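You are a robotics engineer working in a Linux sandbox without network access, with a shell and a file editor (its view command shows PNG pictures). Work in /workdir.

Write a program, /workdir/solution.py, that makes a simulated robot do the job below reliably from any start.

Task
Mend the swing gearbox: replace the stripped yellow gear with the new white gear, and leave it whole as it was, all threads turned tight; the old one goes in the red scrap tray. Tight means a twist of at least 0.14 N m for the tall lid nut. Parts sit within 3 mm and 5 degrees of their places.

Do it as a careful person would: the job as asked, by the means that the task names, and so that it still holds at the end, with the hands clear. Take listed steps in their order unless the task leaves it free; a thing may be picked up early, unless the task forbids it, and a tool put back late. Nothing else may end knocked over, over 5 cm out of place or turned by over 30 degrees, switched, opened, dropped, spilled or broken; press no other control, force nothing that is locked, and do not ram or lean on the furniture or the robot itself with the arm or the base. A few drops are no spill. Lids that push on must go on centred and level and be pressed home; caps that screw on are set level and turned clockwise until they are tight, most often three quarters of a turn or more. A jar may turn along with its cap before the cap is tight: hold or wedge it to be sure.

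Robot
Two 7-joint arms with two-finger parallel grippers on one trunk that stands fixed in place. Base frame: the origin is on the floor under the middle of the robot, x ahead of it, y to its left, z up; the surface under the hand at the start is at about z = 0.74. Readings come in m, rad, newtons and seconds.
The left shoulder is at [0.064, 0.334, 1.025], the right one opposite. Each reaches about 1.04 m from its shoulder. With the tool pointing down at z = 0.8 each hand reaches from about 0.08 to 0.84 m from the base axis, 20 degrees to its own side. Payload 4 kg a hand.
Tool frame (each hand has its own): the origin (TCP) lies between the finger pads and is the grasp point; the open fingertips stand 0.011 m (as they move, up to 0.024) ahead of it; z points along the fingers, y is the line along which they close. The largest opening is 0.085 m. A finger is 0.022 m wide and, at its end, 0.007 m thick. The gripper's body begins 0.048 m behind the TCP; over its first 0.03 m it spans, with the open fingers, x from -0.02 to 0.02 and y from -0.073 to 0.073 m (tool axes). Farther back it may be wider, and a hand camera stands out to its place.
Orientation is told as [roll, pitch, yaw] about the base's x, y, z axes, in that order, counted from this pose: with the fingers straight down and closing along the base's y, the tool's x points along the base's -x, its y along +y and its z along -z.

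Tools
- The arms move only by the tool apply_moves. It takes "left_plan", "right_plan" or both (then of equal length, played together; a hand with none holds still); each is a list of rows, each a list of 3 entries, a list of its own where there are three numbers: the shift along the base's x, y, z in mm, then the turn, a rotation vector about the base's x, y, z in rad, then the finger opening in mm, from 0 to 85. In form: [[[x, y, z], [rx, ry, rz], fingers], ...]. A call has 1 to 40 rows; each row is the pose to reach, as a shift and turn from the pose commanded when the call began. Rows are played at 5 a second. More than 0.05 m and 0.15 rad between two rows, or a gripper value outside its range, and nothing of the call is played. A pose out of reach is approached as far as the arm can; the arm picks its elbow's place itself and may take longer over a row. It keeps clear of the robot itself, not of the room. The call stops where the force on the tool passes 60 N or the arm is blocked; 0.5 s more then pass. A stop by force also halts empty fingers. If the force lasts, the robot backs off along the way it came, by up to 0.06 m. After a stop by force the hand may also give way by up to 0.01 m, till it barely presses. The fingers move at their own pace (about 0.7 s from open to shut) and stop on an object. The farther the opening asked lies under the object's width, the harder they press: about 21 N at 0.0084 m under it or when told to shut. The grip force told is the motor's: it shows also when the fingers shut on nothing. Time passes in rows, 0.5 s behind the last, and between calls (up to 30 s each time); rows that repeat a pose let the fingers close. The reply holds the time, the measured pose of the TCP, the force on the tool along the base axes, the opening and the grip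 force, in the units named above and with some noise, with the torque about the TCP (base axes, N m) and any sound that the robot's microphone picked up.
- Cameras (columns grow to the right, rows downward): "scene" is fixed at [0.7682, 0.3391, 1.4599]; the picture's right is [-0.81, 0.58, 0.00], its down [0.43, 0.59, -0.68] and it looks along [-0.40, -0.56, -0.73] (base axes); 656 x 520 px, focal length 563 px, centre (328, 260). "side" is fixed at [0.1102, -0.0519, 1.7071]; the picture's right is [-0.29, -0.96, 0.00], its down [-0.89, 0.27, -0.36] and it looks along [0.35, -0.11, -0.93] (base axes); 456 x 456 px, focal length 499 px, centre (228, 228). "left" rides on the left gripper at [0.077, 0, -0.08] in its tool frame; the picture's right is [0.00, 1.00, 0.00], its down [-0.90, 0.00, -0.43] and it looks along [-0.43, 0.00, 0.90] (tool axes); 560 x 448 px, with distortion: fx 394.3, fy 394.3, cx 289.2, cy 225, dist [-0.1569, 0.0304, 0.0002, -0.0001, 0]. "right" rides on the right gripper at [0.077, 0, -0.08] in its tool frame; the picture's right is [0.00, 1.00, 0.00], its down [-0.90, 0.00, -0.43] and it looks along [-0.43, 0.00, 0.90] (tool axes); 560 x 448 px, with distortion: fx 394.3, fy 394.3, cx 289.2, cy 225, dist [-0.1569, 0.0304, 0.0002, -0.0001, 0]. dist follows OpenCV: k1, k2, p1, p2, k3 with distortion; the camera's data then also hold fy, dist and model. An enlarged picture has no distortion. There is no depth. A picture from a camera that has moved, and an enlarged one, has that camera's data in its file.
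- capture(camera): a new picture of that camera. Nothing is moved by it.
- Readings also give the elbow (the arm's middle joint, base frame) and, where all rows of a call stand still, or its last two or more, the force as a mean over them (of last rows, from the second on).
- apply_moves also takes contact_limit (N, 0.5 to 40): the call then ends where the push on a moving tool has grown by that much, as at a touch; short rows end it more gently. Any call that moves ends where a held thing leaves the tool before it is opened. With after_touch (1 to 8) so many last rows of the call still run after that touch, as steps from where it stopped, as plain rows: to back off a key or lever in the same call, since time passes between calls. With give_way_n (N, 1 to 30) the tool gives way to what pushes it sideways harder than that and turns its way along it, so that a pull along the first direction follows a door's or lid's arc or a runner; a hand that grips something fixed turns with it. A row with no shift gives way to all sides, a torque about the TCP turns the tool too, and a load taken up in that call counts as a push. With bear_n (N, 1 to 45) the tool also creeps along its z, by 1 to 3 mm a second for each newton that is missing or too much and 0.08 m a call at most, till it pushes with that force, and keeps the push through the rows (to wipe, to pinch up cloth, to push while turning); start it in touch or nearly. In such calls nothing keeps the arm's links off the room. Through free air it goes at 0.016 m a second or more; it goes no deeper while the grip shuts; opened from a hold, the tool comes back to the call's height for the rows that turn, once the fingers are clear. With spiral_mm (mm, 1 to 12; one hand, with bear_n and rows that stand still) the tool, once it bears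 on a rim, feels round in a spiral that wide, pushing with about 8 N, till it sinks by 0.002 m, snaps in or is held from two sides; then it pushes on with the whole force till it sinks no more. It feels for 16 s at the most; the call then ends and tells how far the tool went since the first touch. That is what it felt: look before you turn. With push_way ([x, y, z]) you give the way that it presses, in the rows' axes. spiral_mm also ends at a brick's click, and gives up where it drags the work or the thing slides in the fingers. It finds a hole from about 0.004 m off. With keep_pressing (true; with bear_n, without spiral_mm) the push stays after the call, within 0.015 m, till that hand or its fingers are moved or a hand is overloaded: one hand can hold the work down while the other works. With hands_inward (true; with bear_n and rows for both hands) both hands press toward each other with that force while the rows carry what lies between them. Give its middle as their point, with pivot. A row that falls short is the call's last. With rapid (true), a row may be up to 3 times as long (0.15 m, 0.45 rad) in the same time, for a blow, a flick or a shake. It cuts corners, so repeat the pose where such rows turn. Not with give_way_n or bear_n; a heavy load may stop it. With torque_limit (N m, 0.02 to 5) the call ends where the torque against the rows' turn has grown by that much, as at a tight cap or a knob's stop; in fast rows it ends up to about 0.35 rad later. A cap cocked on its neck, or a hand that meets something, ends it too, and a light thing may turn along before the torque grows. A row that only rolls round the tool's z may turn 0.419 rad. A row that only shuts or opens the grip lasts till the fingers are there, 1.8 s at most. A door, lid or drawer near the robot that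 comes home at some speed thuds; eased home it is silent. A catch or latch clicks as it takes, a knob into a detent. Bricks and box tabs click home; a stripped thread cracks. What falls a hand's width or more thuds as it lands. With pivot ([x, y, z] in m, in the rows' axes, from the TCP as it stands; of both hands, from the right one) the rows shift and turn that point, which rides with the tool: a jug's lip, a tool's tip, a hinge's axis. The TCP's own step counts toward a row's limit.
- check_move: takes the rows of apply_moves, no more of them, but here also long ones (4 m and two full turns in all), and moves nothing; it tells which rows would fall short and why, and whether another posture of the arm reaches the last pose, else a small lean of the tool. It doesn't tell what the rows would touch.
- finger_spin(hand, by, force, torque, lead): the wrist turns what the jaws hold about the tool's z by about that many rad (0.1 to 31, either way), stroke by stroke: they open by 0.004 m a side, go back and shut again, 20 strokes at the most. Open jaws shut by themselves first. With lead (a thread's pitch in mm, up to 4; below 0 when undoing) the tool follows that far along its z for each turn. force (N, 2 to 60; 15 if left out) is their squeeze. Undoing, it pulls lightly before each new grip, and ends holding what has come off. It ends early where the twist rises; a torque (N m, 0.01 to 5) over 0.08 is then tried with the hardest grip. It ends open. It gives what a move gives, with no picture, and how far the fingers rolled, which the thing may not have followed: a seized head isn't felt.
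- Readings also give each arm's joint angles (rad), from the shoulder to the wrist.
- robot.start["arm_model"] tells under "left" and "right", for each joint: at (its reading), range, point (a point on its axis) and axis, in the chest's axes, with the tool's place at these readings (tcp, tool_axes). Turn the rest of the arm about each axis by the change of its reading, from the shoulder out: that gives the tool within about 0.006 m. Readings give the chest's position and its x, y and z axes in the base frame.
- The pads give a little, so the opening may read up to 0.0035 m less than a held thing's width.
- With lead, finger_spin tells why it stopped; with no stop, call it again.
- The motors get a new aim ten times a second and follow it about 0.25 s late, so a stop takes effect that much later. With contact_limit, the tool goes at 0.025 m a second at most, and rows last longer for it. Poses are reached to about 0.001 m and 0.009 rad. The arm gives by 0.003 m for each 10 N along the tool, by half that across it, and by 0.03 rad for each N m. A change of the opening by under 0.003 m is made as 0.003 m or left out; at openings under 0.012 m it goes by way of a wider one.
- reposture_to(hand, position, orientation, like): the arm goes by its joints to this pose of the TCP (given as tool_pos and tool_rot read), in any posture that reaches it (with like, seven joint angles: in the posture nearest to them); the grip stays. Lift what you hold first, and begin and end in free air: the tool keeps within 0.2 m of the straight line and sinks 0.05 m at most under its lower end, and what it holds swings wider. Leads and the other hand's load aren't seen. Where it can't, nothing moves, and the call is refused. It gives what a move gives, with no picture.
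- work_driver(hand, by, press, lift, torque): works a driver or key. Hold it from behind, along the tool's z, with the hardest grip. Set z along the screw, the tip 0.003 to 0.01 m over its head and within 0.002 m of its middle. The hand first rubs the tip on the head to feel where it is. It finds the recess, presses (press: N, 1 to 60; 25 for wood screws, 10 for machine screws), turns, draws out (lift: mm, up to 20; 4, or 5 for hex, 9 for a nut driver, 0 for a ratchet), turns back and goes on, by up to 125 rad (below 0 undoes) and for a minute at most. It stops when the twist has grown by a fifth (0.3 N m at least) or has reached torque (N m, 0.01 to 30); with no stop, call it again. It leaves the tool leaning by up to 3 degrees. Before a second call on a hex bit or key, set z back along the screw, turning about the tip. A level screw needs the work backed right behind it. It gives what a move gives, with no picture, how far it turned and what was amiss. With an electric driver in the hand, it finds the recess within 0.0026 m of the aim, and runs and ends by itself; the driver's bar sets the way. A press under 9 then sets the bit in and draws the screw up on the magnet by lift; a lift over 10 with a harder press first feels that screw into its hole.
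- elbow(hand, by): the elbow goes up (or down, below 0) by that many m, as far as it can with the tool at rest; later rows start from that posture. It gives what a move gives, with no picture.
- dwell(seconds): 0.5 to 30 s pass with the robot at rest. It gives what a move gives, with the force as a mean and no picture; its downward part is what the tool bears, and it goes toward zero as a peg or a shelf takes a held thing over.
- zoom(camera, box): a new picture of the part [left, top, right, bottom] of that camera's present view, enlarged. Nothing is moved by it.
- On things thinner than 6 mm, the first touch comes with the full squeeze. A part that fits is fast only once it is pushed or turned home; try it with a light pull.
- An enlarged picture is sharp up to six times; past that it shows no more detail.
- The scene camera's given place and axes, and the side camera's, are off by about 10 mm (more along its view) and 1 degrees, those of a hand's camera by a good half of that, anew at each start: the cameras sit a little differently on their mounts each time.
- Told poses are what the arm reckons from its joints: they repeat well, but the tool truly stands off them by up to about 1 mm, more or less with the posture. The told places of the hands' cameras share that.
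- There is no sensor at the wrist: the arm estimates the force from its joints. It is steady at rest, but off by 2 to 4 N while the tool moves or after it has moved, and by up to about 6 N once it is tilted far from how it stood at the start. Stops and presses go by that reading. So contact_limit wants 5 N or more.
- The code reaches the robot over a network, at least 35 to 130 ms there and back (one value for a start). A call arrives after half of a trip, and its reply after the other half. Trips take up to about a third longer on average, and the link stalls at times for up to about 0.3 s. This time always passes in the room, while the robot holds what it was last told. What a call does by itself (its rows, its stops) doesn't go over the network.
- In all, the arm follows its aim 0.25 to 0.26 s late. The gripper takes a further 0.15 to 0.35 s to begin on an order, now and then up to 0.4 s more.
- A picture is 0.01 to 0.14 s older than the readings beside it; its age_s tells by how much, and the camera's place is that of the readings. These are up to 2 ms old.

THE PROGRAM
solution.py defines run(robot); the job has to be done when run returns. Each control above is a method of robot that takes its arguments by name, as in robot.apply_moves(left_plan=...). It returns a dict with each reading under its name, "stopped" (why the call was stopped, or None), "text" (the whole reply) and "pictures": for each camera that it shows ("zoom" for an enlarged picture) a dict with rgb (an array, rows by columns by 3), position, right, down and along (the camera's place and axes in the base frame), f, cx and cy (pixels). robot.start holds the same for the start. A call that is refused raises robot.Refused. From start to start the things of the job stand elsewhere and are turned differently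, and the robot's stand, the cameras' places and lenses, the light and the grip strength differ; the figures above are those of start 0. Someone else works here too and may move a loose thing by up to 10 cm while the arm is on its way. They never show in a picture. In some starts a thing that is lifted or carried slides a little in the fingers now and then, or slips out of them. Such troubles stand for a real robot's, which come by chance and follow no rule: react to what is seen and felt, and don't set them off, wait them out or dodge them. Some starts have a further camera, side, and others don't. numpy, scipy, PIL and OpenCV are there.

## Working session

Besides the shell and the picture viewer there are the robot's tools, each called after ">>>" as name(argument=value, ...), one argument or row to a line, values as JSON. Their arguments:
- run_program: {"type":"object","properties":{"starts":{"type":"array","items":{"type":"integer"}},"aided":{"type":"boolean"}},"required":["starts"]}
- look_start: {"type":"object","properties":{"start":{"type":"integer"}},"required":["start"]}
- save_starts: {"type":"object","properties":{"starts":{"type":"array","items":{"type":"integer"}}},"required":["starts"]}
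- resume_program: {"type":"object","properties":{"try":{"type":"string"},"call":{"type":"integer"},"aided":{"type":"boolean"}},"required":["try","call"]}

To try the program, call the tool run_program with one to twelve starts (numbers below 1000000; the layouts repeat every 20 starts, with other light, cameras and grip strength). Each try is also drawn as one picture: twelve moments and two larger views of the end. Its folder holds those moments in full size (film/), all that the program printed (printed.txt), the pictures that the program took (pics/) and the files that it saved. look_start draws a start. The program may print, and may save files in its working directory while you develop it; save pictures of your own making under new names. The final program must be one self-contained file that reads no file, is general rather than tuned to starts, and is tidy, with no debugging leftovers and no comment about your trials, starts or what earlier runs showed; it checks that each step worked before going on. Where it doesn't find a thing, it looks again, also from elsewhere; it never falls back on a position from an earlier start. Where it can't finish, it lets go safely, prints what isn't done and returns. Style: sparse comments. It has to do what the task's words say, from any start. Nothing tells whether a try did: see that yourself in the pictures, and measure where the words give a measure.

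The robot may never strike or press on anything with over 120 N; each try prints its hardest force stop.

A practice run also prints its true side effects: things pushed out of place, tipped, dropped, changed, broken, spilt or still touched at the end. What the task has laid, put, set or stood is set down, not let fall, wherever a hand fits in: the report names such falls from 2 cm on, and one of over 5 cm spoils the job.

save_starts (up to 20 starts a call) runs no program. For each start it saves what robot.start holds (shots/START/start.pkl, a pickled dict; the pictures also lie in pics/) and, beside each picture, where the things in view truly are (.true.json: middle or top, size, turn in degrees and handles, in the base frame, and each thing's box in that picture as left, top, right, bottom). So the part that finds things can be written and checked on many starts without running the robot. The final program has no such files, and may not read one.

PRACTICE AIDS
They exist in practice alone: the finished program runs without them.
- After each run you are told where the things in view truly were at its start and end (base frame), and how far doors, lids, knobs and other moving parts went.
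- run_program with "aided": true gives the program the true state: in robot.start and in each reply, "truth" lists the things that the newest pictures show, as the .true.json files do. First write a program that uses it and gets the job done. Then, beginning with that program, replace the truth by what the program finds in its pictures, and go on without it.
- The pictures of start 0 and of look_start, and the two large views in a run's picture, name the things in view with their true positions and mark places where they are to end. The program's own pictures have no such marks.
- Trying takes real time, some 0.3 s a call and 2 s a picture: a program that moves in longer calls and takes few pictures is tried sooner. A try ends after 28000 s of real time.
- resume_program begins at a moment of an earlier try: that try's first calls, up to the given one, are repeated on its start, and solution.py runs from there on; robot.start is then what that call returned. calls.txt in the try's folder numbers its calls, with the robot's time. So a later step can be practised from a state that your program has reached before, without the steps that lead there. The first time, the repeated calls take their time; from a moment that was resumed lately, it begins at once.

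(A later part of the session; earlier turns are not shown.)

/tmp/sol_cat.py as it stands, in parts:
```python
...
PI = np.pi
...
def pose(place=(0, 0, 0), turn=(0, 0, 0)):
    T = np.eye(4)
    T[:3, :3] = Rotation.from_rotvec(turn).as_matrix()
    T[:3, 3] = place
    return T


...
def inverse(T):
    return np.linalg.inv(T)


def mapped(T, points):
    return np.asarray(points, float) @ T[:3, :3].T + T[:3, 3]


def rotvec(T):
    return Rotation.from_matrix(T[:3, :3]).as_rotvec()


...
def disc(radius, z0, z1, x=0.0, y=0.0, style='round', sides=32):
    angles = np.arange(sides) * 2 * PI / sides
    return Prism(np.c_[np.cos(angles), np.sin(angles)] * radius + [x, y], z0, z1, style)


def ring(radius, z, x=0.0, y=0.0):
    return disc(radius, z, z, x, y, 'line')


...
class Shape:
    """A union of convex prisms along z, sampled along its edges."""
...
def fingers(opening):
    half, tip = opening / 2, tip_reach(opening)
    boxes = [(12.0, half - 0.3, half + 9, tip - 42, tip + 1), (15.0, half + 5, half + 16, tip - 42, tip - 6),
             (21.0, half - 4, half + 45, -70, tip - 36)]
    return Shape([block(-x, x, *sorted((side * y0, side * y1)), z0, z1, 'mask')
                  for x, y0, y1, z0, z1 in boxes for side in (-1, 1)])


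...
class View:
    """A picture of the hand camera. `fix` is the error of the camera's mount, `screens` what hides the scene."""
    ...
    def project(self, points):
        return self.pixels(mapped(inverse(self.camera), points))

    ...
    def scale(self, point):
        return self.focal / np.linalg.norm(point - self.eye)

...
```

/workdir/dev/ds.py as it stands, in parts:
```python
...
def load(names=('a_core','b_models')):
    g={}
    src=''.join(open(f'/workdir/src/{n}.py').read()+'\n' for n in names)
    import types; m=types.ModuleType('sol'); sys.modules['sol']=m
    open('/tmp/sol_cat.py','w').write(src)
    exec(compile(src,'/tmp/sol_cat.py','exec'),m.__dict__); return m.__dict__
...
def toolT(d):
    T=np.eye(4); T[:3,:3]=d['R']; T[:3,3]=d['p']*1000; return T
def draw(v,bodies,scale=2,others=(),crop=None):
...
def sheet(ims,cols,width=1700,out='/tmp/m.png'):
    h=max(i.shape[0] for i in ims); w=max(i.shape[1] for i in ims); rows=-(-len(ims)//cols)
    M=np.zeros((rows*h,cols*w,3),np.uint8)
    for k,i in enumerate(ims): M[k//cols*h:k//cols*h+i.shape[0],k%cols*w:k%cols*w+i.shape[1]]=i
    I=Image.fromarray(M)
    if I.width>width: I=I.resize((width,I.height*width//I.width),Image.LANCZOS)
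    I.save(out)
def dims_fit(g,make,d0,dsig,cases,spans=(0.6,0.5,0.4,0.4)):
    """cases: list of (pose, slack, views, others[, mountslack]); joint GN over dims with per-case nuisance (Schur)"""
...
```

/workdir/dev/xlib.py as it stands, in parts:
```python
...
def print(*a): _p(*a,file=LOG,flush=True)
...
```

```bash
cd /workdir && cat dev/ds.py dev/t5.py dev/t6.py dev/xlib.py dev/mk.sh dev/truth.py; cat solution.py | tail -80; ls runs
```

```text
import pickle,glob,sys,numpy as np
from PIL import Image
np.set_printoptions(precision=3,suppress=True,linewidth=170)
def load(names=('a_core','b_models')):
    g={}
    src=''.join(open(f'/workdir/src/{n}.py').read()+'\n' for n in names)
    import types; m=types.ModuleType('sol'); sys.modules['sol']=m
    open('/tmp/sol_cat.py','w').write(src)
    exec(compile(src,'/tmp/sol_cat.py','exec'),m.__dict__); return m.__dict__
def sets(pat='02[123]_*'):
    for f in sorted(glob.glob(f'/workdir/runs/{pat}/cal.pkl')):
        D,T=pickle.load(open(f,'rb')); yield f.split('/')[-2],D,T
def toolT(d):
    T=np.eye(4); T[:3,:3]=d['R']; T[:3,3]=d['p']*1000; return T
def draw(v,bodies,scale=2,others=(),crop=None):
    import cv2
    im=cv2.resize(v.rgb.astype(np.uint8),None,fx=scale,fy=scale,interpolation=cv2.INTER_CUBIC); al=[]
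    for shape,T in bodies:
        pts,uv,n=v.edges(shape,T,others)
        if not len(uv): continue
        al.append(uv)
        span=max(2,0.4*v.scale(T[:3,3])); o,c=v.nearest_edges(uv,n,span)
        for p,oo,cc in zip(uv,o,c):
            cv2.circle(im,tuple(int(round(c)) for c in (p+.5)*scale-.5),1,(0,255,0) if abs(oo)<.4*span and cc>8 else (255,0,255),-1)
    if crop and al:
        uv=np.vstack(al)*scale; c=(uv.min(0)+uv.max(0))/2; h=max((uv.max(0)-uv.min(0)).max()/2+20,40)
        M=np.array([[crop/2/h,0,crop/2-c[0]*crop/2/h],[0,crop/2/h,crop/2-c[1]*crop/2/h]])
        im=cv2.warpAffine(im,M,(crop,crop),flags=cv2.INTER_AREA)
    return im
def sheet(ims,cols,width=1700,out='/tmp/m.png'):
    h=max(i.shape[0] for i in ims); w=max(i.shape[1] for i in ims); rows=-(-len(ims)//cols)
    M=np.zeros((rows*h,cols*w,3),np.uint8)
    for k,i in enumerate(ims): M[k//cols*h:k//cols*h+i.shape[0],k%cols*w:k%cols*w+i.shape[1]]=i
    I=Image.fromarray(M)
    if I.width>width: I=I.resize((width,I.height*width//I.width),Image.LANCZOS)
    I.save(out)
def dims_fit(g,make,d0,dsig,cases,spans=(0.6,0.5,0.4,0.4)):
    """cases: list of (pose, slack, views, others[, mountslack]); joint GN over dims with per-case nuisance (Schur)"""
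    d=np.array(d0,float); pose,mapped,inverse=g['pose'],g['mapped'],g['inverse']
    nud=[pose(s[:3],s[3:]) for s in np.eye(6)*1e-4]
    for reach in spans:
        sh=make(d); alt=[make(d+np.eye(len(d))[i]*1e-4) for i in range(len(d))]
        A=np.diag(np.array(dsig,float)**-2); b=(np.array(d0)-d)/np.array(dsig)**2; sc=[]
        for c in cases:
            ms=c.get('mount')
            m=g['fit'](sh,c['pose'],c['views'],c['slack'],(reach*1.5,reach),c.get('others',()),ms); T=m.pose; sc.append(m.score); c['fit']=T
            sp=np.r_[c['slack'],() if ms is None else ms]; n=len(sp)
            dx=inverse(c['pose'])@T; x=np.r_[dx[:3,3],g['rotvec'](dx),np.zeros(n-6)]
            H=np.zeros((n+len(d),)*2); H[:n,:n]=np.diag(sp**-2.); r=np.zeros(n+len(d)); r[:n]=-x/sp**2
            for v in c['views']:
                idx=sh.seen_from(mapped(inverse(T),v.eye)); idx=idx[v.clear(mapped(T,sh.points[idx]),c.get('others',()))]
                if len(idx)<8: continue
                pts,uv,nr=v.edges(sh,T,c.get('others',()))
                span=max(2,reach*v.scale(mapped(T,pts.mean(0)))); o,con=v.nearest_edges(uv,nr,span)
                w=np.clip((con-3)/10,0,1)/(1+(o/(.35*span))**2)**2*40/len(pts)/(.15*span)**2
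                ch=inverse(v.camera)@T
                U=[v.pixels(mapped(ch@N,pts)) for N in nud]+[v.pixels(mapped(inverse(N)@ch,pts)) for N in nud[:n-6]]+[v.pixels(mapped(ch,a.points[idx])) if len(a.points)==len(sh.points) else uv for a in alt]
                J=np.array([((u-uv)*nr).sum(1) for u in U])/1e-4
                H+=(J*w)@J.T; r+=(J*w)@o
            K=H[n:,:n]@np.linalg.inv(H[:n,:n]); A+=H[n:,n:]-K@H[:n,n:]; b+=r[n:]-K@r[:n]
        d+=np.linalg.solve(A,b)
    return d,np.sqrt(np.diag(np.linalg.inv(A))),np.array(sc)
import sys,time; sys.path.insert(0,'/workdir/dev')
from ds import *
from scipy.optimize import least_squares
g=load(['a_core']); globals().update(g)
sh=Shape([block(-23,23,-44,30,58,88),disc(9.77,112.4,124),disc(9.7,91.5,102,0,42),disc(9.7,91.5,102,0,-56),block(-36,134,-72,78,0,7.6),disc(9,88,95),
      block(-22,22,-43,29,8,58,'mask'),block(42,140,-24,62,8,112,'mask'),block(20,50,6,30,55,85,'mask'),disc(6,95,112,style='mask'),disc(6.5,8,91,0,42,'mask'),disc(6.5,8,91,0,-56,'mask')],2.5)
LOOSE=[8,8,12,.02,.02,.05]
def calibrate(V,P):
    seen=[]
    for v in V:
        v.fix=np.eye(4)
        push=(P[:3,3]+UP*90-v.eye); push/=np.linalg.norm(push)
        c=scan(sh,[pose(push*d)@P@spun(a) for d in(-16,-8,0,8,16) for a in (-.04,0,.04)],[v],36,1.5)
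        m=max((fit(sh,T,[v],LOOSE,(4,2.5,1.5,.8)) for T in c[:2]),key=lambda m:m.score)
        if m.score>.5: seen.append((v,m.pose))
    keys=sh.points[::25]
    def res(x):
        F,G=pose(x[:3],x[3:6]),P@pose(x[6:9],x[9:])
        return np.concatenate([(v.pixels(mapped(inverse(v.told@F)@G,keys))-v.project(mapped(T,keys))).ravel() for v,T in seen]+[x/[6,6,10,.015,.015,.015,20,20,2,.003,.003,.1]])
    x=least_squares(res,np.zeros(12),loss='soft_l1',x_scale=[1,1,1,.01,.01,.01]*2).x
    for v in V: v.fix=pose(x[:3],x[3:6])
    G=pose(P[:3,3]*[1,1,0]+UP*740+P[:3,:3]@x[6:9]*[1,1,0])@spun(heading(P)+x[11])
    return fit(sh,G,V,[3,3,1,.003,.003,.02],(2,1.2,.8,.5),mount_slack=[3,3,3,.01,.01,.01]),len(seen)
out={}
rng=np.random.default_rng(0)
for name,D,T in sets():
    V=[View(d['pic'],np.eye(4),[(fingers(d['w']*1000),toolT(d))]) for d in D if d['tag'] in('cal','survey')]
    c=np.array(T['blue swing knob']['centre'])*1000; P=pose([c[0],c[1],740])
    t=time.time(); m,n=calibrate(V,pose(rng.normal(0,6,3)*[1,1,0])@P@spun(rng.normal(0,.03)))
    print(name,n,'%.2f %.1fs'%(m.score,time.time()-t),m.pose[:3,3]-P[:3,3],rotvec(m.pose),V[0].fix[:3,3],rotvec(V[0].fix))
    # single-view residuals with z fixed
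    r=[(fit(sh,m.pose,[v],[2,2,.01,1e-4,1e-4,.02],(1,.6)).pose-m.pose)[:2,3] for v in V[2:]]
    print('      ',np.round(np.ravel(r),1))
    out[name]=V[0].fix
D=pickle.load(open('runs/008_start0/cal.pkl','rb'))
V=[View(d['pic'],np.eye(4)) for d in D[:13]]; m,n=calibrate(V,pose([390,-150,740])); out['s0']=V[0].fix; print(m,n)
pickle.dump(out,open('dev/fix.pkl','wb'))
import sys,time; sys.path.insert(0,'/workdir/dev')
from ds import *
g=load(['a_core']); globals().update(g)
FIX=pickle.load(open('dev/fix.pkl','rb'))
def views(name,D,tags): return [View(d['pic'],FIX[name],[(fingers(d['w']*1000),toolT(d))]) for d in D if d['tag'] in tags]
N=22
def gear(d):
    rt,rr,wt,wr,rh,rb,zd,zh=d
    tooth=np.array([[np.sqrt(rr*rr-wr*wr),-wr],[rt,-wt],[rt,wt],[np.sqrt(rr*rr-wr*wr),wr]])
    pts=np.vstack([tooth@spun(2*PI*k/N)[:2,:2].T for k in range(N)])
    return Shape([Prism(pts,zd,zd,'line'),disc(rh,zd,zh),ring(rb,zh),disc(15,0,zd,style='mask')],1.5)
d0=[17.3,15.1,.7,1.5,7.5,3.2,8,20]; sh=gear(d0); cases=[]; ims=[]
for name,D,T in sets():
    t=T['new white gear']
    if t['tilt']: continue
    V=views(name,D,['gear']); P=pose(np.array(t['centre'])*1000-UP*10)
    a=np.arange(720)*PI/360
    prof=V[0].read(V[0].project(mapped(P,np.c_[16.8*np.cos(a),16.8*np.sin(a),8+0*a]))[None])[0].sum(1)
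    c=scan(sh,[P@spun(k*2*PI/N/6) for k in range(6)],V,4,.3)
    m=fit(sh,c[0],V,[1,1,1,.003,.003,.05],(.8,.5,.3))
    print(name,np.abs(np.fft.rfft(prof))[10:40].argmax()+10,'%.2f'%m.score,m.pose[:3,3]-P[:3,3],'%.1f'%np.degrees(wrap(heading(m.pose)-np.radians(t['yaw']),2*PI/N)))
    cases.append(dict(pose=m.pose,slack=[1,1,1,.003,.003,.05],views=V))
d,sd,sc=dims_fit(g,gear,d0,[.5,.5,.3,.3,.3,.3,.3,.3],cases,(.4,.3,.3)); print(d,sd,sc)
ims+=[draw(c['views'][1],[(gear(d),c['fit'])],crop=420) for c in cases[:4]]
fix=FIX['s0']
def V0(r,i):
    d=pickle.load(open(f'runs/{r}_start0/cal.pkl','rb'))[i]; return View(d['pic'],fix,[(fingers(d['w']*1000),toolT(d))]),toolT(d)
def nut(d):
    r,R,z=d; return Shape([disc(r,0,z),disc(R,z,40)])
cases=[]
for r,i in(('012',0),('016',1),('016',2)):
    v,T=V0(r,i); cases.append(dict(pose=T@pose([0,0,54],[0,PI,0]),slack=[1,1,1,.03,.03,.001],views=[v]))
d,sd,sc=dims_fit(g,nut,[5.5,9.7,29.5],[.5,.1,1],cases,(1.5,1,.6,.4,.3)); print('nut',d,sd,sc,[(inverse(c['pose'])@c['fit'])[:3,3] for c in cases])
ims+=[draw(c['views'][0],[(nut(d),c['fit'])],crop=420) for c in cases]
def spring(d):
    r,q,z0,z1,zq=d; return Shape([disc(r,z0,z1),ring(q,zq)])
cases=[]
v,T=V0('013',1); cases.append(dict(pose=T@pose([0,0,25],[0,PI,0]),slack=[.5,.5,.3,.01,.01,.001],views=[v]))
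v,T=V0('013',2); cases.append(dict(pose=pose([T[0,3],T[1,3],752.4]),slack=[1,1,.3,.01,.01,.001],views=[v]))
cases.append(dict(pose=pose([390.2,-149.6,812.4]),slack=[1,1,.3,.01,.01,.001],views=[V0('012',i)[0] for i in (4,5,6,7)],others=[(Shape([disc(3,0,111)]),pose([390.2,-149.6,740.4]))]))
d,sd,sc=dims_fit(g,spring,[7,5.2,.8,11.3,11.3],[.3,.5,.5,.5,.5],cases,(1.,.6,.4,.3)); print('spring',d,sd,sc,[(inverse(c['pose'])@c['fit'])[:3,3] for c in cases])
ims+=[draw(c['views'][0],[(spring(d),c['fit'])],crop=420) for c in cases]
def lid(d):
    rb,zb,rh,re,ze,rq=d
    return Shape([block(-23,23,-44,30,0,30),disc(rb,30,zb),ring(rh,zb)]+[p for y in(42,-56) for p in (disc(re,0,ze,0,y,sides=16),ring(rq,ze,0,y))],2)
cases=[]
v,T=V0('015',6); cases.append(dict(pose=pose([345.5,42.5,752.4]),slack=[2,2,.3,.01,.01,.05],views=[v]))
v,T=V0('015',7); cases.append(dict(pose=pose([390.2,-150,861]),slack=[2,2,1,.02,.02,.05],views=[v]))
v,T=V0('012',2); cases.append(dict(pose=pose([390.2,-149,859]),slack=[2,2,1,.02,.02,.05],views=[v]))
v,T=V0('016',0); cases.append(dict(pose=pose([390.2,-149.6,798.4]),slack=[2,2,1,.01,.01,.05],views=[v]))
d,sd,sc=dims_fit(g,lid,[9,37,3.5,6,4,3],[.3,.3,.5,1,.5,.5],cases,(2,1.5,1.,.6,.4,.3)); print('lid',d,sd,sc,[(inverse(c['pose'])@c['fit'])[:3,3] for c in cases])
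ims+=[draw(c['views'][0],[(lid(d),c['fit'])],crop=420) for c in cases[:2]]
sheet(ims,4)
import numpy as np, cv2, pickle
from scipy.spatial.transform import Rotation as Ro
np.set_printoptions(precision=4, suppress=True, linewidth=160)
R0 = np.diag([-1., 1., -1.])
def rpy(r=0., p=0., y=0.):
    return Ro.from_euler('xyz', [r, p, y]).as_matrix() @ R0
def proj(p, X):
    d = np.array(X) - p['position']
    z = d @ p['along']
    x, y = (d @ p['right']) / z, (d @ p['down']) / z
    if 'dist' in p:
        k = p['dist']; r2 = x*x+y*y; s = 1+k[0]*r2+k[1]*r2*r2
        x, y = x*s, y*s
    return p['cx'] + p['f'] * x, p['cy'] + p['f'] * y
LOG=open('log.txt','w')
_p=print
def print(*a): _p(*a,file=LOG,flush=True)
class Arm:
    def __init__(s, robot, side):
        s.robot, s.side = robot, side
        s.take(robot.start); s.sync(); s.grip = min(85., s.width*1000 - (8 if s.gf > 5 else 0))
    def take(s, r):
        s.r = r
        s.p = np.array(r[s.side+'_tool_pos']); s.R = rpy(*r[s.side+'_tool_rot'])
        s.F = np.array(r[s.side+'_contact_force']); s.T = np.array(r[s.side+'_wrist_torque'])
        s.width = r[s.side+'_grip_width']; s.gf = r[s.side+'_grip_force']; s.q = np.array(r[s.side+'_joint angles'])
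        return r
    def sync(s):
        s.cp, s.cR = s.p.copy(), s.R.copy()
    def log(s, tag=''):
        extra = [l for l in s.r['text'].split('\n') if not l.startswith(('left_','right_','chest','time_s','right joints'))]
        print(f"{tag:12s} t={s.r['time_s']:.1f} p={s.p*1000} rot={np.array(s.r[s.side+'_tool_rot'])} F={s.F} T={s.T} w={s.width*1000:.1f} gf={s.gf} q7={s.q[6]:.2f}", ' | '.join(e[:110] for e in extra))
    def go(s, p=None, R=None, grip=None, d=None, step=0.03, hold=1, tag=None, rstep=0.14, **kw):
        p = s.cp.copy() if p is None else np.array(p, float)
        if d is not None: p = p + np.array(d)
        R = s.cR if R is None else R
        if grip is not None: s.grip = grip
        while True:
            dp = p - s.cp; rv = Ro.from_matrix(R @ s.cR.T).as_rotvec()
            n = max(1, int(np.ceil(max(np.linalg.norm(dp)/step, np.linalg.norm(rv)/rstep)-1e-9)))
            m = min(n, 40-hold)
            rows = [[list(dp*1000*i/n), list(rv*i/n), float(s.grip)] for i in range(1, m+1)]
            if m == n: rows += [rows[-1]]*hold
            r = s.take(s.robot.apply_moves(**{s.side+'_plan': rows}, **kw))
            c0 = s.cp
            s.cp = s.cp + dp*m/n; s.cR = Ro.from_rotvec(rv*m/n).as_matrix() @ s.cR
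            if kw.get('bear_n') or kw.get('give_way_n'):
                s.sync(); break
            if r['stopped']:
                s.cp = c0 + dp*np.clip((s.p-c0)@dp/(dp@dp+1e-12),0,1); break
            if m == n: break
        if tag is not None: s.log(tag)
        return r
    def zoom(s, X, half=60, cam=None):
        cam = cam or s.side
        if cam in ('left','right'):
            R = s.R
            p = dict(position=s.p+R@[0.077,0,-0.08], right=R@[0,1,0], down=R@[-0.9028,0,-0.4302], along=R@[-0.4302,0,0.9028], f=394.3,cx=289.2,cy=225,dist=[-0.157,0.03])
            W,H = 560,448
        else:
            p = CAMS[cam]; W,H = p['size']
        u,v = proj(p, X)
        hw,hh = half, half*H/W
        u = np.clip(u,hw,W-hw); v = np.clip(v,hh,H-hh)
        return s.robot.zoom(camera=cam, box=[int(u-hw),int(v-hh),int(u+hw),int(v+hh)])
A=np.array
CAMS = dict(scene={"position": A([0.7682, 0.3391, 1.4599]), "right": A([-0.8124, 0.5831, 0.0]), "down": A([0.4256, 0.5929, -0.6836]), "along": A([-0.3986, -0.5554, -0.7298]), "f": 562.6, "cx": 328.0, "cy": 260.0,'size':(656,520)})
def truth(r, names=None):
    for t in r.get('truth', []):
        if names is None or any(n in t['name'] for n in names):
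            print('     T', t['name'], t.get('centre'), 'yaw', t.get('yaw'), 'tilt', t.get('tilt'))
def begin(robot):
    if 'right_tool_pos' not in robot.start: robot.start.update(robot.dwell(seconds=0.5))
    return Arm(robot,'right')
def spin(a, ang, dz=0., grip=None, tag=None, rstep=0.41, **kw):
    if grip is not None: a.grip=grip
    n=int(np.ceil(abs(ang)/rstep)); ax=-a.cR[:,2]
    rows=[[[0,0,dz*1000*i/n], list(ax*ang*i/n), float(a.grip)] for i in range(1,n+1)]
    r=a.take(a.robot.apply_moves(right_plan=rows,**kw))
    if r['stopped']: a.sync()
    else: a.cR=Ro.from_rotvec(ax*ang).as_matrix()@a.cR; a.cp=a.cp+[0,0,dz]
    if tag: a.log(tag)
    return r
#!/bin/bash
cat /workdir/dev/xlib.py - > /workdir/solution.py
import json,glob
def truth(s):
    seen={}
    for f in glob.glob(f'/workdir/shots/{s}/pics/*.true.json'):
        d=json.load(open(f))
        for t in d['things']:
            k=(t['name'],tuple(t.get('centre',t.get('top'))))
            seen[k]=t
    return [seen[k] for k in sorted(seen)]
if __name__=='__main__':
  for s in range(20):
    print('---',s, [f.split('_')[-1] for f in glob.glob(f'/workdir/shots/{s}/pics/*.png')])
    for t in truth(s):
        if t['name'] in('scrap',): continue
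        print('  ',t['name'],t.get('centre'),t['size'],t['yaw'],t.get('foot_top_z'))
        extra = [l for l in s.r['text'].split('\n') if not l.startswith(('left_','right_','chest','time_s','right joints'))]
        print(f"{tag:12s} t={s.r['time_s']:.1f} p={s.p*1000} rot={np.array(s.r[s.side+'_tool_rot'])} F={s.F} T={s.T} w={s.width*1000:.1f} gf={s.gf} q7={s.q[6]:.2f}", ' | '.join(e[:110] for e in extra))
    def go(s, p=None, R=None, grip=None, d=None, step=0.03, hold=1, tag=None, rstep=0.14, **kw):
        p = s.cp.copy() if p is None else np.array(p, float)
        if d is not None: p = p + np.array(d)
        R = s.cR if R is None else R
        if grip is not None: s.grip = grip
        while True:
            dp = p - s.cp; rv = Ro.from_matrix(R @ s.cR.T).as_rotvec()
            n = max(1, int(np.ceil(max(np.linalg.norm(dp)/step, np.linalg.norm(rv)/rstep)-1e-9)))
            m = min(n, 40-hold)
            rows = [[list(dp*1000*i/n), list(rv*i/n), float(s.grip)] for i in range(1, m+1)]
            if m == n: rows += [rows[-1]]*hold
            r = s.take(s.robot.apply_moves(**{s.side+'_plan': rows}, **kw))
            c0 = s.cp
            s.cp = s.cp + dp*m/n; s.cR = Ro.from_rotvec(rv*m/n).as_matrix() @ s.cR
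            if kw.get('bear_n') or kw.get('give_way_n'):
                s.sync(); break
            if r['stopped']:
                s.cp = c0 + dp*np.clip((s.p-c0)@dp/(dp@dp+1e-12),0,1); break
            if m == n: break
        if tag is not None: s.log(tag)
        return r
    def zoom(s, X, half=60, cam=None):
        cam = cam or s.side
        if cam in ('left','right'):
            R = s.R
            p = dict(position=s.p+R@[0.077,0,-0.08], right=R@[0,1,0], down=R@[-0.9028,0,-0.4302], along=R@[-0.4302,0,0.9028], f=394.3,cx=289.2,cy=225,dist=[-0.157,0.03])
            W,H = 560,448
        else:
            p = CAMS[cam]; W,H = p['size']
        u,v = proj(p, X)
        hw,hh = half, half*H/W
        u = np.clip(u,hw,W-hw); v = np.clip(v,hh,H-hh)
        return s.robot.zoom(camera=cam, box=[int(u-hw),int(v-hh),int(u+hw),int(v+hh)])
A=np.array
CAMS = dict(scene={"position": A([0.7682, 0.3391, 1.4599]), "right": A([-0.8124, 0.5831, 0.0]), "down": A([0.4256, 0.5929, -0.6836]), "along": A([-0.3986, -0.5554, -0.7298]), "f": 562.6, "cx": 328.0, "cy": 260.0,'size':(656,520)})
def truth(r, names=None):
    for t in r.get('truth', []):
        if names is None or any(n in t['name'] for n in names):
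            print('     T', t['name'], t.get('centre'), 'yaw', t.get('yaw'), 'tilt', t.get('tilt'))
def begin(robot):
    if 'right_tool_pos' not in robot.start: robot.start.update(robot.dwell(seconds=0.5))
    return Arm(robot,'right')
def spin(a, ang, dz=0., grip=None, tag=None, rstep=0.41, **kw):
    if grip is not None: a.grip=grip
    n=int(np.ceil(abs(ang)/rstep)); ax=-a.cR[:,2]
    rows=[[[0,0,dz*1000*i/n], list(ax*ang*i/n), float(a.grip)] for i in range(1,n+1)]
    r=a.take(a.robot.apply_moves(right_plan=rows,**kw))
    if r['stopped']: a.sync()
    else: a.cR=Ro.from_rotvec(ax*ang).as_matrix()@a.cR; a.cp=a.cp+[0,0,dz]
    if tag: a.log(tag)
    return r
def run(robot):
    T={t['name']:t for t in robot.start['truth']}
    l=Arm(robot,'left'); l.go([0.28,0.50,1.13],step=0.045)
    a = Arm(robot, 'right')
    data=[]
    def shot(tag,X=None,half=100):
        r=robot.capture(camera='right') if X is None else a.zoom(X,half)
        for t in r['truth']: T[t['name']]=t
        data.append(dict(tag=tag,p=a.p,R=a.R,q=a.q,pic=list(r['pictures'].values())[0],w=a.width))
        print(tag,'%.1f'%a.r['time_s'],a.q,np.round(a.r['right_elbow'],3),a.r['stopped'], 'leant' in a.r['text']); return r
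    def aim(C,yaw,tilt,dist,roll=0):
        R=Ro.from_euler('z',yaw).as_matrix()@rpy(roll,tilt,0)
        return np.array(C)-R@[-0.43,0,0.903]*dist-R@[0.077,0,-0.0805],R
    h=np.pi/2
    p,R=aim([0.39,-0.30,0.74],h,0.35,0.44)
    a.take(robot.reposture_to(hand='right', position=list(p), orientation=[0,0.35,h], like=[1.2,0.25,0.8,1.7,0.15,1.45,-2.0])); a.sync(); a.cp=p; a.cR=R
    shot('survey')
    a.go(*aim([0.39,0.04,0.74],h,0.35,0.44),step=0.04,hold=2); shot('survey')
    a.go(*aim(T['gearbox parts board']['centre'],h,0.2,0.28),step=0.04,hold=2); shot('board')
    G=np.array(T['new white gear']['centre'])
    a.go(*aim(G,h,0.1,0.25),step=0.04,hold=2); shot('gear',G,70)
    a.go(*aim(G,2*h,0.1,0.25),step=0.04,hold=2); shot('gear',G,70)
    C=np.array(T['gearbox lid']['centre'])+[0,0,0.014]
    a.go(d=[0,0,0.03],hold=0)
    for yaw,tilt,roll,dist in [(2*h,0,0,0.2),(3*h,0,0,0.2),(2*h+0.6,0.35,0,0.26),(h+0.6,0,0.3,0.2),(h,0.35,0,0.19),(h,0,0,0.18)]:
        a.go(*aim(C,yaw,tilt,dist,roll),step=0.04,hold=2); shot('cal')
    pickle.dump((data,T),open('cal.pkl','wb'))
002_start0
003_start0
004_start0
005_start0
006_start0
007_start0
008_start0
009_start0
010_start0
011_start0
012_start0
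013_start0
014_start0
015_start0
016_start0
017_start0
018_start1
018_start7
019_start7
020_start7
021_start4
021_start5
022_start20
022_start21
022_start22
022_start23
022_start26
022_start27
022_start28
022_start29
022_start30
023_start31
023_start32
023_start33
023_start34
023_start35
023_start36
023_start37
023_start38
023_start39
```

```bash
cd /workdir && cat > dev/t7.py <<'EOF'
import sys; sys.path.insert(0,'/workdir/dev')
from ds import *
g=load(['a_core']); globals().update(g)
FIX=pickle.load(open('dev/fix.pkl','rb')); fix=FIX['s0']
def V0(r,i):
    d=pickle.load(open(f'runs/{r}_start0/cal.pkl','rb'))[i]; return View(d['pic'],fix,[(fingers(d['w']*1000),toolT(d))]),toolT(d),d
for r in ('012','013','015','016'):
    D=pickle.load(open(f'runs/{r}_start0/cal.pkl','rb'))
    for i,d in enumerate(D): print(r,i,d.get('tag'),d['p'],round(d['w']*1000,1),round(d['pic']['f']))
ims=[]
def crop(v,X,half):
    u=v.project(np.array([X]))[0]; h=half*v.scale(np.array(X)); 
    M=np.array([[210/h,0,210-u[0]*210/h],[0,210/h,210-u[1]*210/h]])
    return cv2.warpAffine(v.rgb.astype(np.uint8),M,(420,420),flags=cv2.INTER_CUBIC)
v,T,d=V0('013',1); ims.append(crop(v,mapped(T,[0,0,19]),16))
v,T,d=V0('013',2); ims.append(crop(v,[T[0,3],T[1,3],758],16))
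for i in (4,5,6): ims.append(crop(V0('012',i)[0],[390.2,-149.6,818],22))
for r,i in(('012',0),('016',1),('016',2)):
    v,T,d=V0(r,i); ims.append(crop(v,mapped(T,[0,0,38]),28))
sheet(ims,4)
EOF
python3 dev/t7.py
```

```text
012 0 None [ 0.417 -0.007  0.82 ] 19.9 1072
012 1 None [ 0.39  -0.157  0.888] 61.6 702
012 2 None [ 0.39  -0.156  0.893] 45.9 394
012 3 None [0.345 0.036 0.89 ] 62.4 394
012 4 None [ 0.39  -0.147  0.89 ] 85.1 819
012 5 None [ 0.4   -0.157  0.89 ] 85.1 819
012 6 None [ 0.423 -0.157  0.883] 85.1 819
012 7 None [ 0.39  -0.167  0.89 ] 85.1 819
013 0 None [ 0.39  -0.15   0.837] 14.0 1057
013 1 None [ 0.39  -0.15   0.889] 14.0 1060
013 2 None [0.293 0.068 0.812] 26.3 1076
013 3 None [ 0.391 -0.15   0.895] 14.8 1060
013 4 None [ 0.413 -0.336  0.895] 30.0 394
013 5 None [ 0.39  -0.15   0.895] 30.0 820
013 6 None [ 0.273 -0.126  0.8  ] 30.0 1075
013 7 None [ 0.39  -0.15   0.892] 14.8 1065
013 8 None [ 0.39  -0.151  0.869] 14.8 1079
015 0 None [ 0.273 -0.126  0.772] 14.8 1329
015 1 None [ 0.391 -0.149  0.889] 14.8 1329
015 2 None [ 0.39  -0.151  0.824] 14.8 1329
015 3 None [ 0.39  -0.151  0.824] 14.8 1059
015 4 None [ 0.391 -0.15   0.885] 26.0 1358
015 5 None [ 0.391 -0.15   0.89 ] 26.3 1079
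015 6 None [0.346 0.035 0.89 ] 62.4 702
015 7 None [ 0.39  -0.157  0.895] 45.9 394
015 8 None [ 0.39  -0.157  0.831] 45.9 394
016 0 None [ 0.391 -0.158  0.891] 62.4 614
016 1 None [ 0.39  -0.206  0.875] 19.9 1194
016 2 None [ 0.391 -0.106  0.875] 19.6 1194
```

View /tmp/m.png

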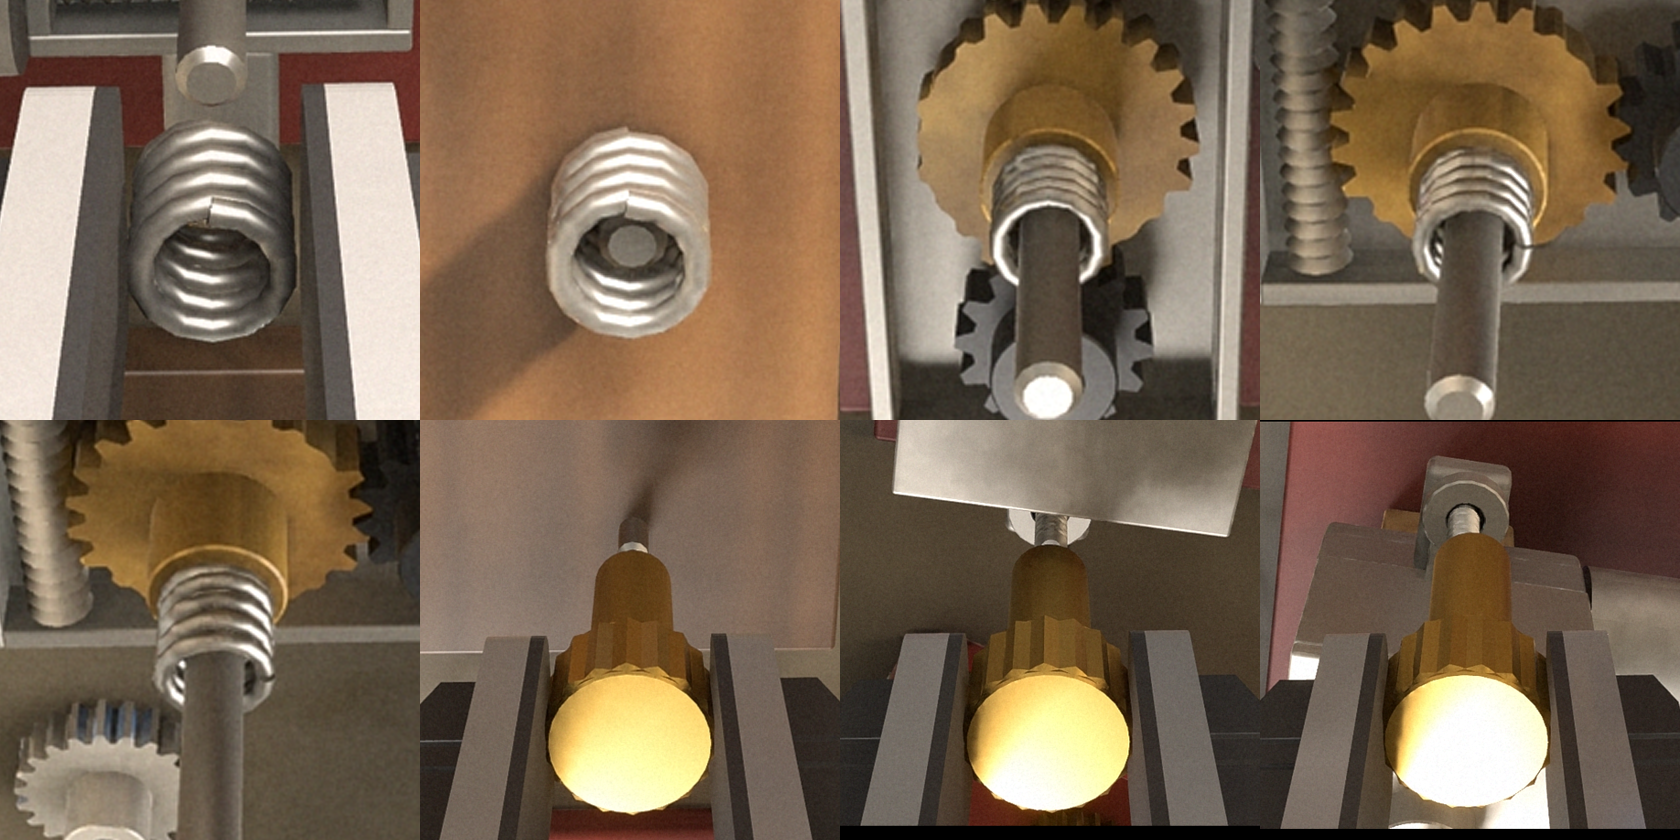

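```bash
cd /workdir && cat > dev/t8.py <<'EOF'
import sys; sys.path.insert(0,'/workdir/dev')
from ds import *
g=load(['a_core']); globals().update(g)
FIX=pickle.load(open('dev/fix.pkl','rb')); fix=FIX['s0']
def V0(r,i):
    d=pickle.load(open(f'runs/{r}_start0/cal.pkl','rb'))[i]; return View(d['pic'],fix,[(fingers(d['w']*1000),toolT(d))]),toolT(d)
ims=[]
def nut(d):
    r,z0,R,z1,rt=d; return Shape([disc(r,z0,28),disc(R,z1,38.5,style='mask'),ring(rt,40),disc(8.5,38,39.9,style='mask')])
cases=[]
for r,i in(('012',0),('016',1),('016',2)):
    v,T=V0(r,i); cases.append(dict(pose=T@pose([0,0,54],[0,PI,0]),slack=[1,1,1,.03,.03,.001],views=[v]))
d,sd,sc=dims_fit(g,nut,[5.5,1,10,28,9.],[.5,1,.01,.01,.5],cases,(1.5,1,.6,.4,.3)); print('nut',d,sd,sc,[((inverse(c['pose'])@c['fit'])[:3,3],rotvec(inverse(c['pose'])@c['fit'])) for c in cases])
ims+=[draw(c['views'][0],[(nut(d),c['fit'])],crop=420) for c in cases]
def spring(d):
    r,q,z0,z1,zq=d; return Shape([disc(r,z0,z1),ring(q,zq)])
cases=[]
v,T=V0('013',1); cases.append(dict(pose=T@pose([0,0,25],[0,PI,0]),slack=[.5,.5,.3,.01,.01,.001],views=[v]))
v,T=V0('013',2); cases.append(dict(pose=pose([T[0,3],T[1,3],752.4]),slack=[1,1,.3,.01,.01,.001],views=[v]))
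cases.append(dict(pose=pose([390.2,-149.6,812.4]),slack=[1,1,.3,.01,.01,.001],views=[V0('012',i)[0] for i in (4,5,6,7)],others=[(Shape([disc(3,0,111)]),pose([390.2,-149.6,740.4]))]))
d,sd,sc=dims_fit(g,spring,[6.2,4.3,1,11,11.3],[.3,.3,.5,.5,.5],cases,(1.,.6,.4,.3)); print('spring',d,sd,sc,[(inverse(c['pose'])@c['fit'])[:3,3] for c in cases])
ims+=[draw(c['views'][0],[(spring(d),c['fit'])],crop=420) for c in cases]
sheet(ims,3)
EOF
python3 dev/t8.py
```

```text
nut [ 5.489 -1.384 10.    28.     9.089] [0.027 0.316 0.01  0.01  0.046] [0.669 0.484 0.524] [(array([1.052, 0.247, 0.915]), array([ 0.003, -0.048,  0.   ])), (array([-0.203, -0.07 ,  0.724]), array([ 0.001, -0.014,  0.   ])), (array([-0.295,  0.122, -0.056]), array([ 0.004,  0.003, -0.   ]))]
spring [ 6.137  4.314  1.004 10.786 11.253] [0.01  0.014 0.192 0.178 0.178] [0.424 0.359 0.494] [array([ 0.092,  0.053, -0.034]), array([ 0.022,  0.213, -0.219]), array([-0.123,  0.065,  0.036])]
```

View /tmp/m.png

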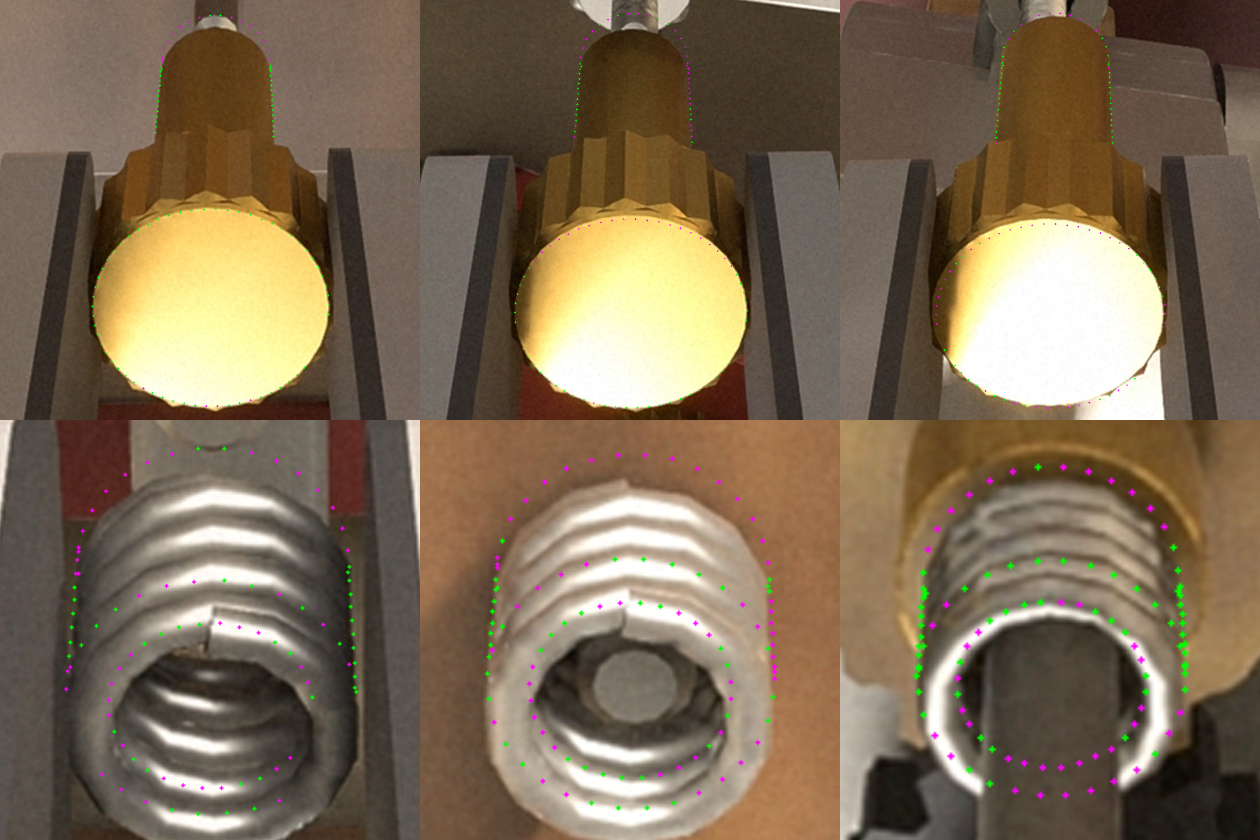

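```bash
cd /workdir && sed -i 's/\[5.5,1,10,28,9.\],\[.5,1,.01,.01,.5\],cases,(1.5,1,.6,.4,.3)/[5.5,1.5,10,28,9.1],[.1,.5,.01,.01,.1],cases,(.8,.6,.4,.3)/; s/\[6.2,4.3,1,11,11.3\],\[.3,.3,.5,.5,.5\],cases,(1.,.6,.4,.3)/[6.15,4.2,3.5,13.5,13.8],[.3,.3,.5,.5,.5],cases,(.6,.4,.3)/' dev/t8.py && python3 dev/t8.py; grep -h -i spring shots/0/pics/*.true.json | head -3; grep -rh "spring" runs/013_start0/log.txt | head
```

```text
nut [ 5.461 -0.313 10.    28.     9.084] [0.024 0.26  0.01  0.01  0.041] [0.607 0.578 0.542] [(array([0.379, 0.246, 1.139]), array([ 0.003, -0.034,  0.   ])), (array([ 0.133, -0.099,  0.858]), array([-0.   , -0.027,  0.   ])), (array([-0.941,  0.122,  0.175]), array([ 0.005,  0.015, -0.   ]))]
spring [ 6.114  4.217  3.271 13.3   13.479] [0.01  0.016 0.181 0.172 0.174] [0.622 0.599 0.398] [array([ 0.   ,  0.137, -0.024]), array([ 0.099,  0.534, -0.12 ]), array([-0.108,  0.048, -0.055])]
at spring    t=359.7 p=[ 390.1 -150.2  836.8] rot=[0.    0.004 1.571] F=[-0.5 -0.3 -1.3] T=[ 0.06 -0.07  0.03] w=26.0 gf=0.2 q7=-1.84 
     T clutch spring [0.39, -0.15, 0.871] yaw -90.0 tilt 0
     T clutch spring [0.293, 0.069, 0.758] yaw -90.0 tilt 0
```

View /tmp/m.png

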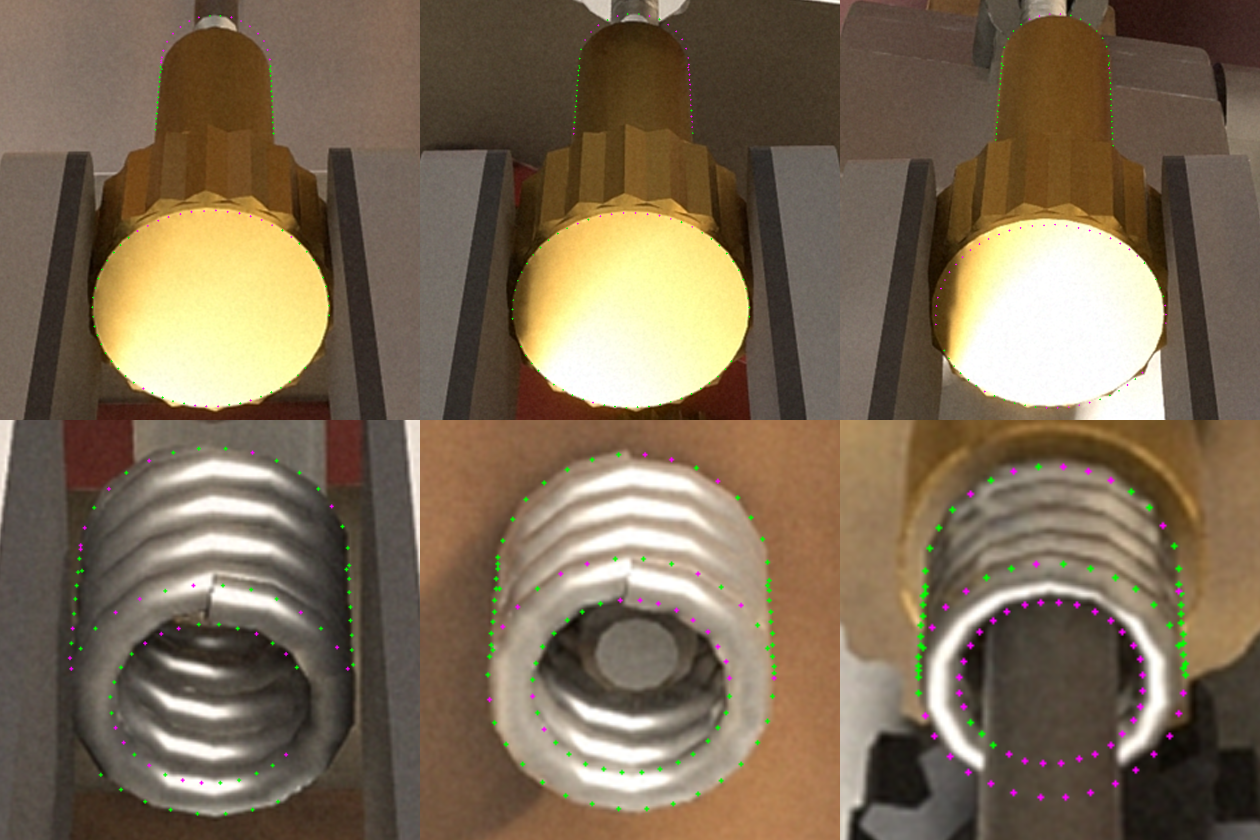

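```bash
cd /workdir && grep -n -i "spin\|rolled\|twist" runs/0{09,10,11,16,17}_start0/log.txt | cut -c1-420 | head -24; grep -n -i "spin" runs/0*/calls.txt | cut -c1-200 | head -20
```

```text
runs/009_start0/log.txt:25:spin         t=82.4 p=[ 390.3 -107.2  856.5] rot=[-0.005  0.005 -1.58 ] F=[-0.5  1.6 -2.4] T=[-0.1  -0.19 -0.08] w=30.0 gf=0.0 q7=0.49  fingers rolled: -6.283 | strokes: 3
runs/009_start0/log.txt:29:spin         t=122.4 p=[ 390.6 -107.4  857.4] rot=[-0.011  0.007 -1.585] F=[-0.7  0.8  0.3] T=[-0.11 -0.25 -0.01] w=30.0 gf=0.0 q7=0.57  fingers rolled: -6.283 | strokes: 4
runs/009_start0/log.txt:33:spin         t=162.4 p=[ 390.6 -108.3  858.3] rot=[-0.016  0.007 -1.586] F=[-1.   0.6 -0.6] T=[-0.01 -0.13 -0.06] w=30.0 gf=0.0 q7=0.62  fingers rolled: -6.283 | strokes: 4
runs/009_start0/log.txt:37:spin         t=202.1 p=[ 390.6 -108.6  859.4] rot=[-0.021  0.007 -1.585] F=[ 0.6  0.3 -2.1] T=[ 0.02  0.17 -0.01] w=30.8 gf=0.1 q7=0.65  fingers rolled: -6.283 | strokes: 4
runs/010_start0/log.txt:2:spin         t=212.5 p=[ 390.2 -108.4  863.5] rot=[0.    0.    1.224] F=[-0.7  0.9 -1.1] T=[-0.08 -0.17 -0.23] w=19.9 gf=21.1 q7=2.91 it has come off its thread and is still held fingers rolled: -2.793 | strokes: 2 | stopped: it has come off its thread and is still held
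runs/016_start0/log.txt:52:spin         t=638.7 p=[ 390.8 -107.5  857.5] rot=[ 0.014  0.006 -0.185] F=[-1.2  0.9  0.4] T=[-0.04 -0.22 -0.01] w=29.7 gf=0.1 q7=-3.06 fingers rolled: 17.628 | strokes: 6
runs/017_start0/log.txt:3:spin0.1      t=676.9 p=[ 389.2 -107.2  856.6] rot=[ 0.     0.    -2.241] F=[-0.9  0.7 -0.5] T=[-0.12 -0.29 -0.01] w=30.5 gf=0.1 q7=-0.56 fingers rolled: 0.017 | strokes: 2 | stopped: the twist at the wrist rose to the torque asked for
runs/017_start0/log.txt:4:['stopped: the twist at the wrist rose to the torque asked for']
runs/017_start0/log.txt:6:spin0.14     t=688.3 p=[ 389.  -107.5  856.7] rot=[-0.002 -0.002 -2.3  ] F=[-1.3  1.6  0.8] T=[-0.16 -0.19 -0.08] w=29.7 gf=0.0 q7=-0.59 fingers rolled: 0.035 | strokes: 2 | stopped: the twist at the wrist rose to the torque asked for
runs/017_start0/log.txt:7:['stopped: the twist at the wrist rose to the torque asked for']
runs/017_start0/log.txt:9:spin0.2      t=700.4 p=[ 389.  -107.5  856.8] rot=[-0.002 -0.005 -2.405] F=[-2.2  0.  -0.9] T=[ 0.01 -0.46 -0.05] w=29.7 gf=0.1 q7=-0.66 fingers rolled: 0.035 | strokes: 2 | stopped: the twist at the wrist rose to the torque asked for
runs/017_start0/log.txt:10:['stopped: the twist at the wrist rose to the torque asked for']
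runs/017_start0/log.txt:12:spin0.3      t=713.5 p=[ 388.7 -107.3  856.7] rot=[ 0.    0.   -0.12] F=[ 1.3 -1.4 -2.2] T=[ 0.2  0.1 -0.1] w=29.7 gf=0.1 q7=-3.06 fingers rolled: 3.997 | strokes: 2
runs/017_start0/log.txt:15:spin0.6      t=742.7 p=[ 388.7 -107.8  857.5] rot=[ 0.002 -0.005  2.171] F=[ 0.1  1.8 -1.5] T=[-0.1  -0.01 -0.08] w=30.5 gf=0.0 q7=-1.26 fingers rolled: 3.997 | strokes: 3
runs/009_start0/calls.txt:32:32 82.4 s finger_spin
runs/009_start0/calls.txt:34:34 122.4 s finger_spin
runs/009_start0/calls.txt:36:36 162.4 s finger_spin
runs/009_start0/calls.txt:38:38 202.1 s finger_spin
runs/010_start0/calls.txt:32:32 82.4 s finger_spin
runs/010_start0/calls.txt:34:34 122.4 s finger_spin
runs/010_start0/calls.txt:36:36 162.4 s finger_spin
runs/010_start0/calls.txt:38:38 202.1 s finger_spin
runs/010_start0/calls.txt:40:40 212.5 s finger_spin
runs/011_start0/calls.txt:32:32 82.4 s finger_spin
runs/011_start0/calls.txt:34:34 122.4 s finger_spin
runs/011_start0/calls.txt:36:36 162.4 s finger_spin
runs/011_start0/calls.txt:38:38 202.1 s finger_spin
runs/011_start0/calls.txt:40:40 212.5 s finger_spin
runs/012_start0/calls.txt:32:32 82.4 s finger_spin
runs/012_start0/calls.txt:34:34 122.4 s finger_spin
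runs/012_start0/calls.txt:36:36 162.4 s finger_spin
runs/012_start0/calls.txt:38:38 202.1 s finger_spin
runs/012_start0/calls.txt:40:40 212.5 s finger_spin
runs/013_start0/calls.txt:32:32 82.4 s finger_spin
```

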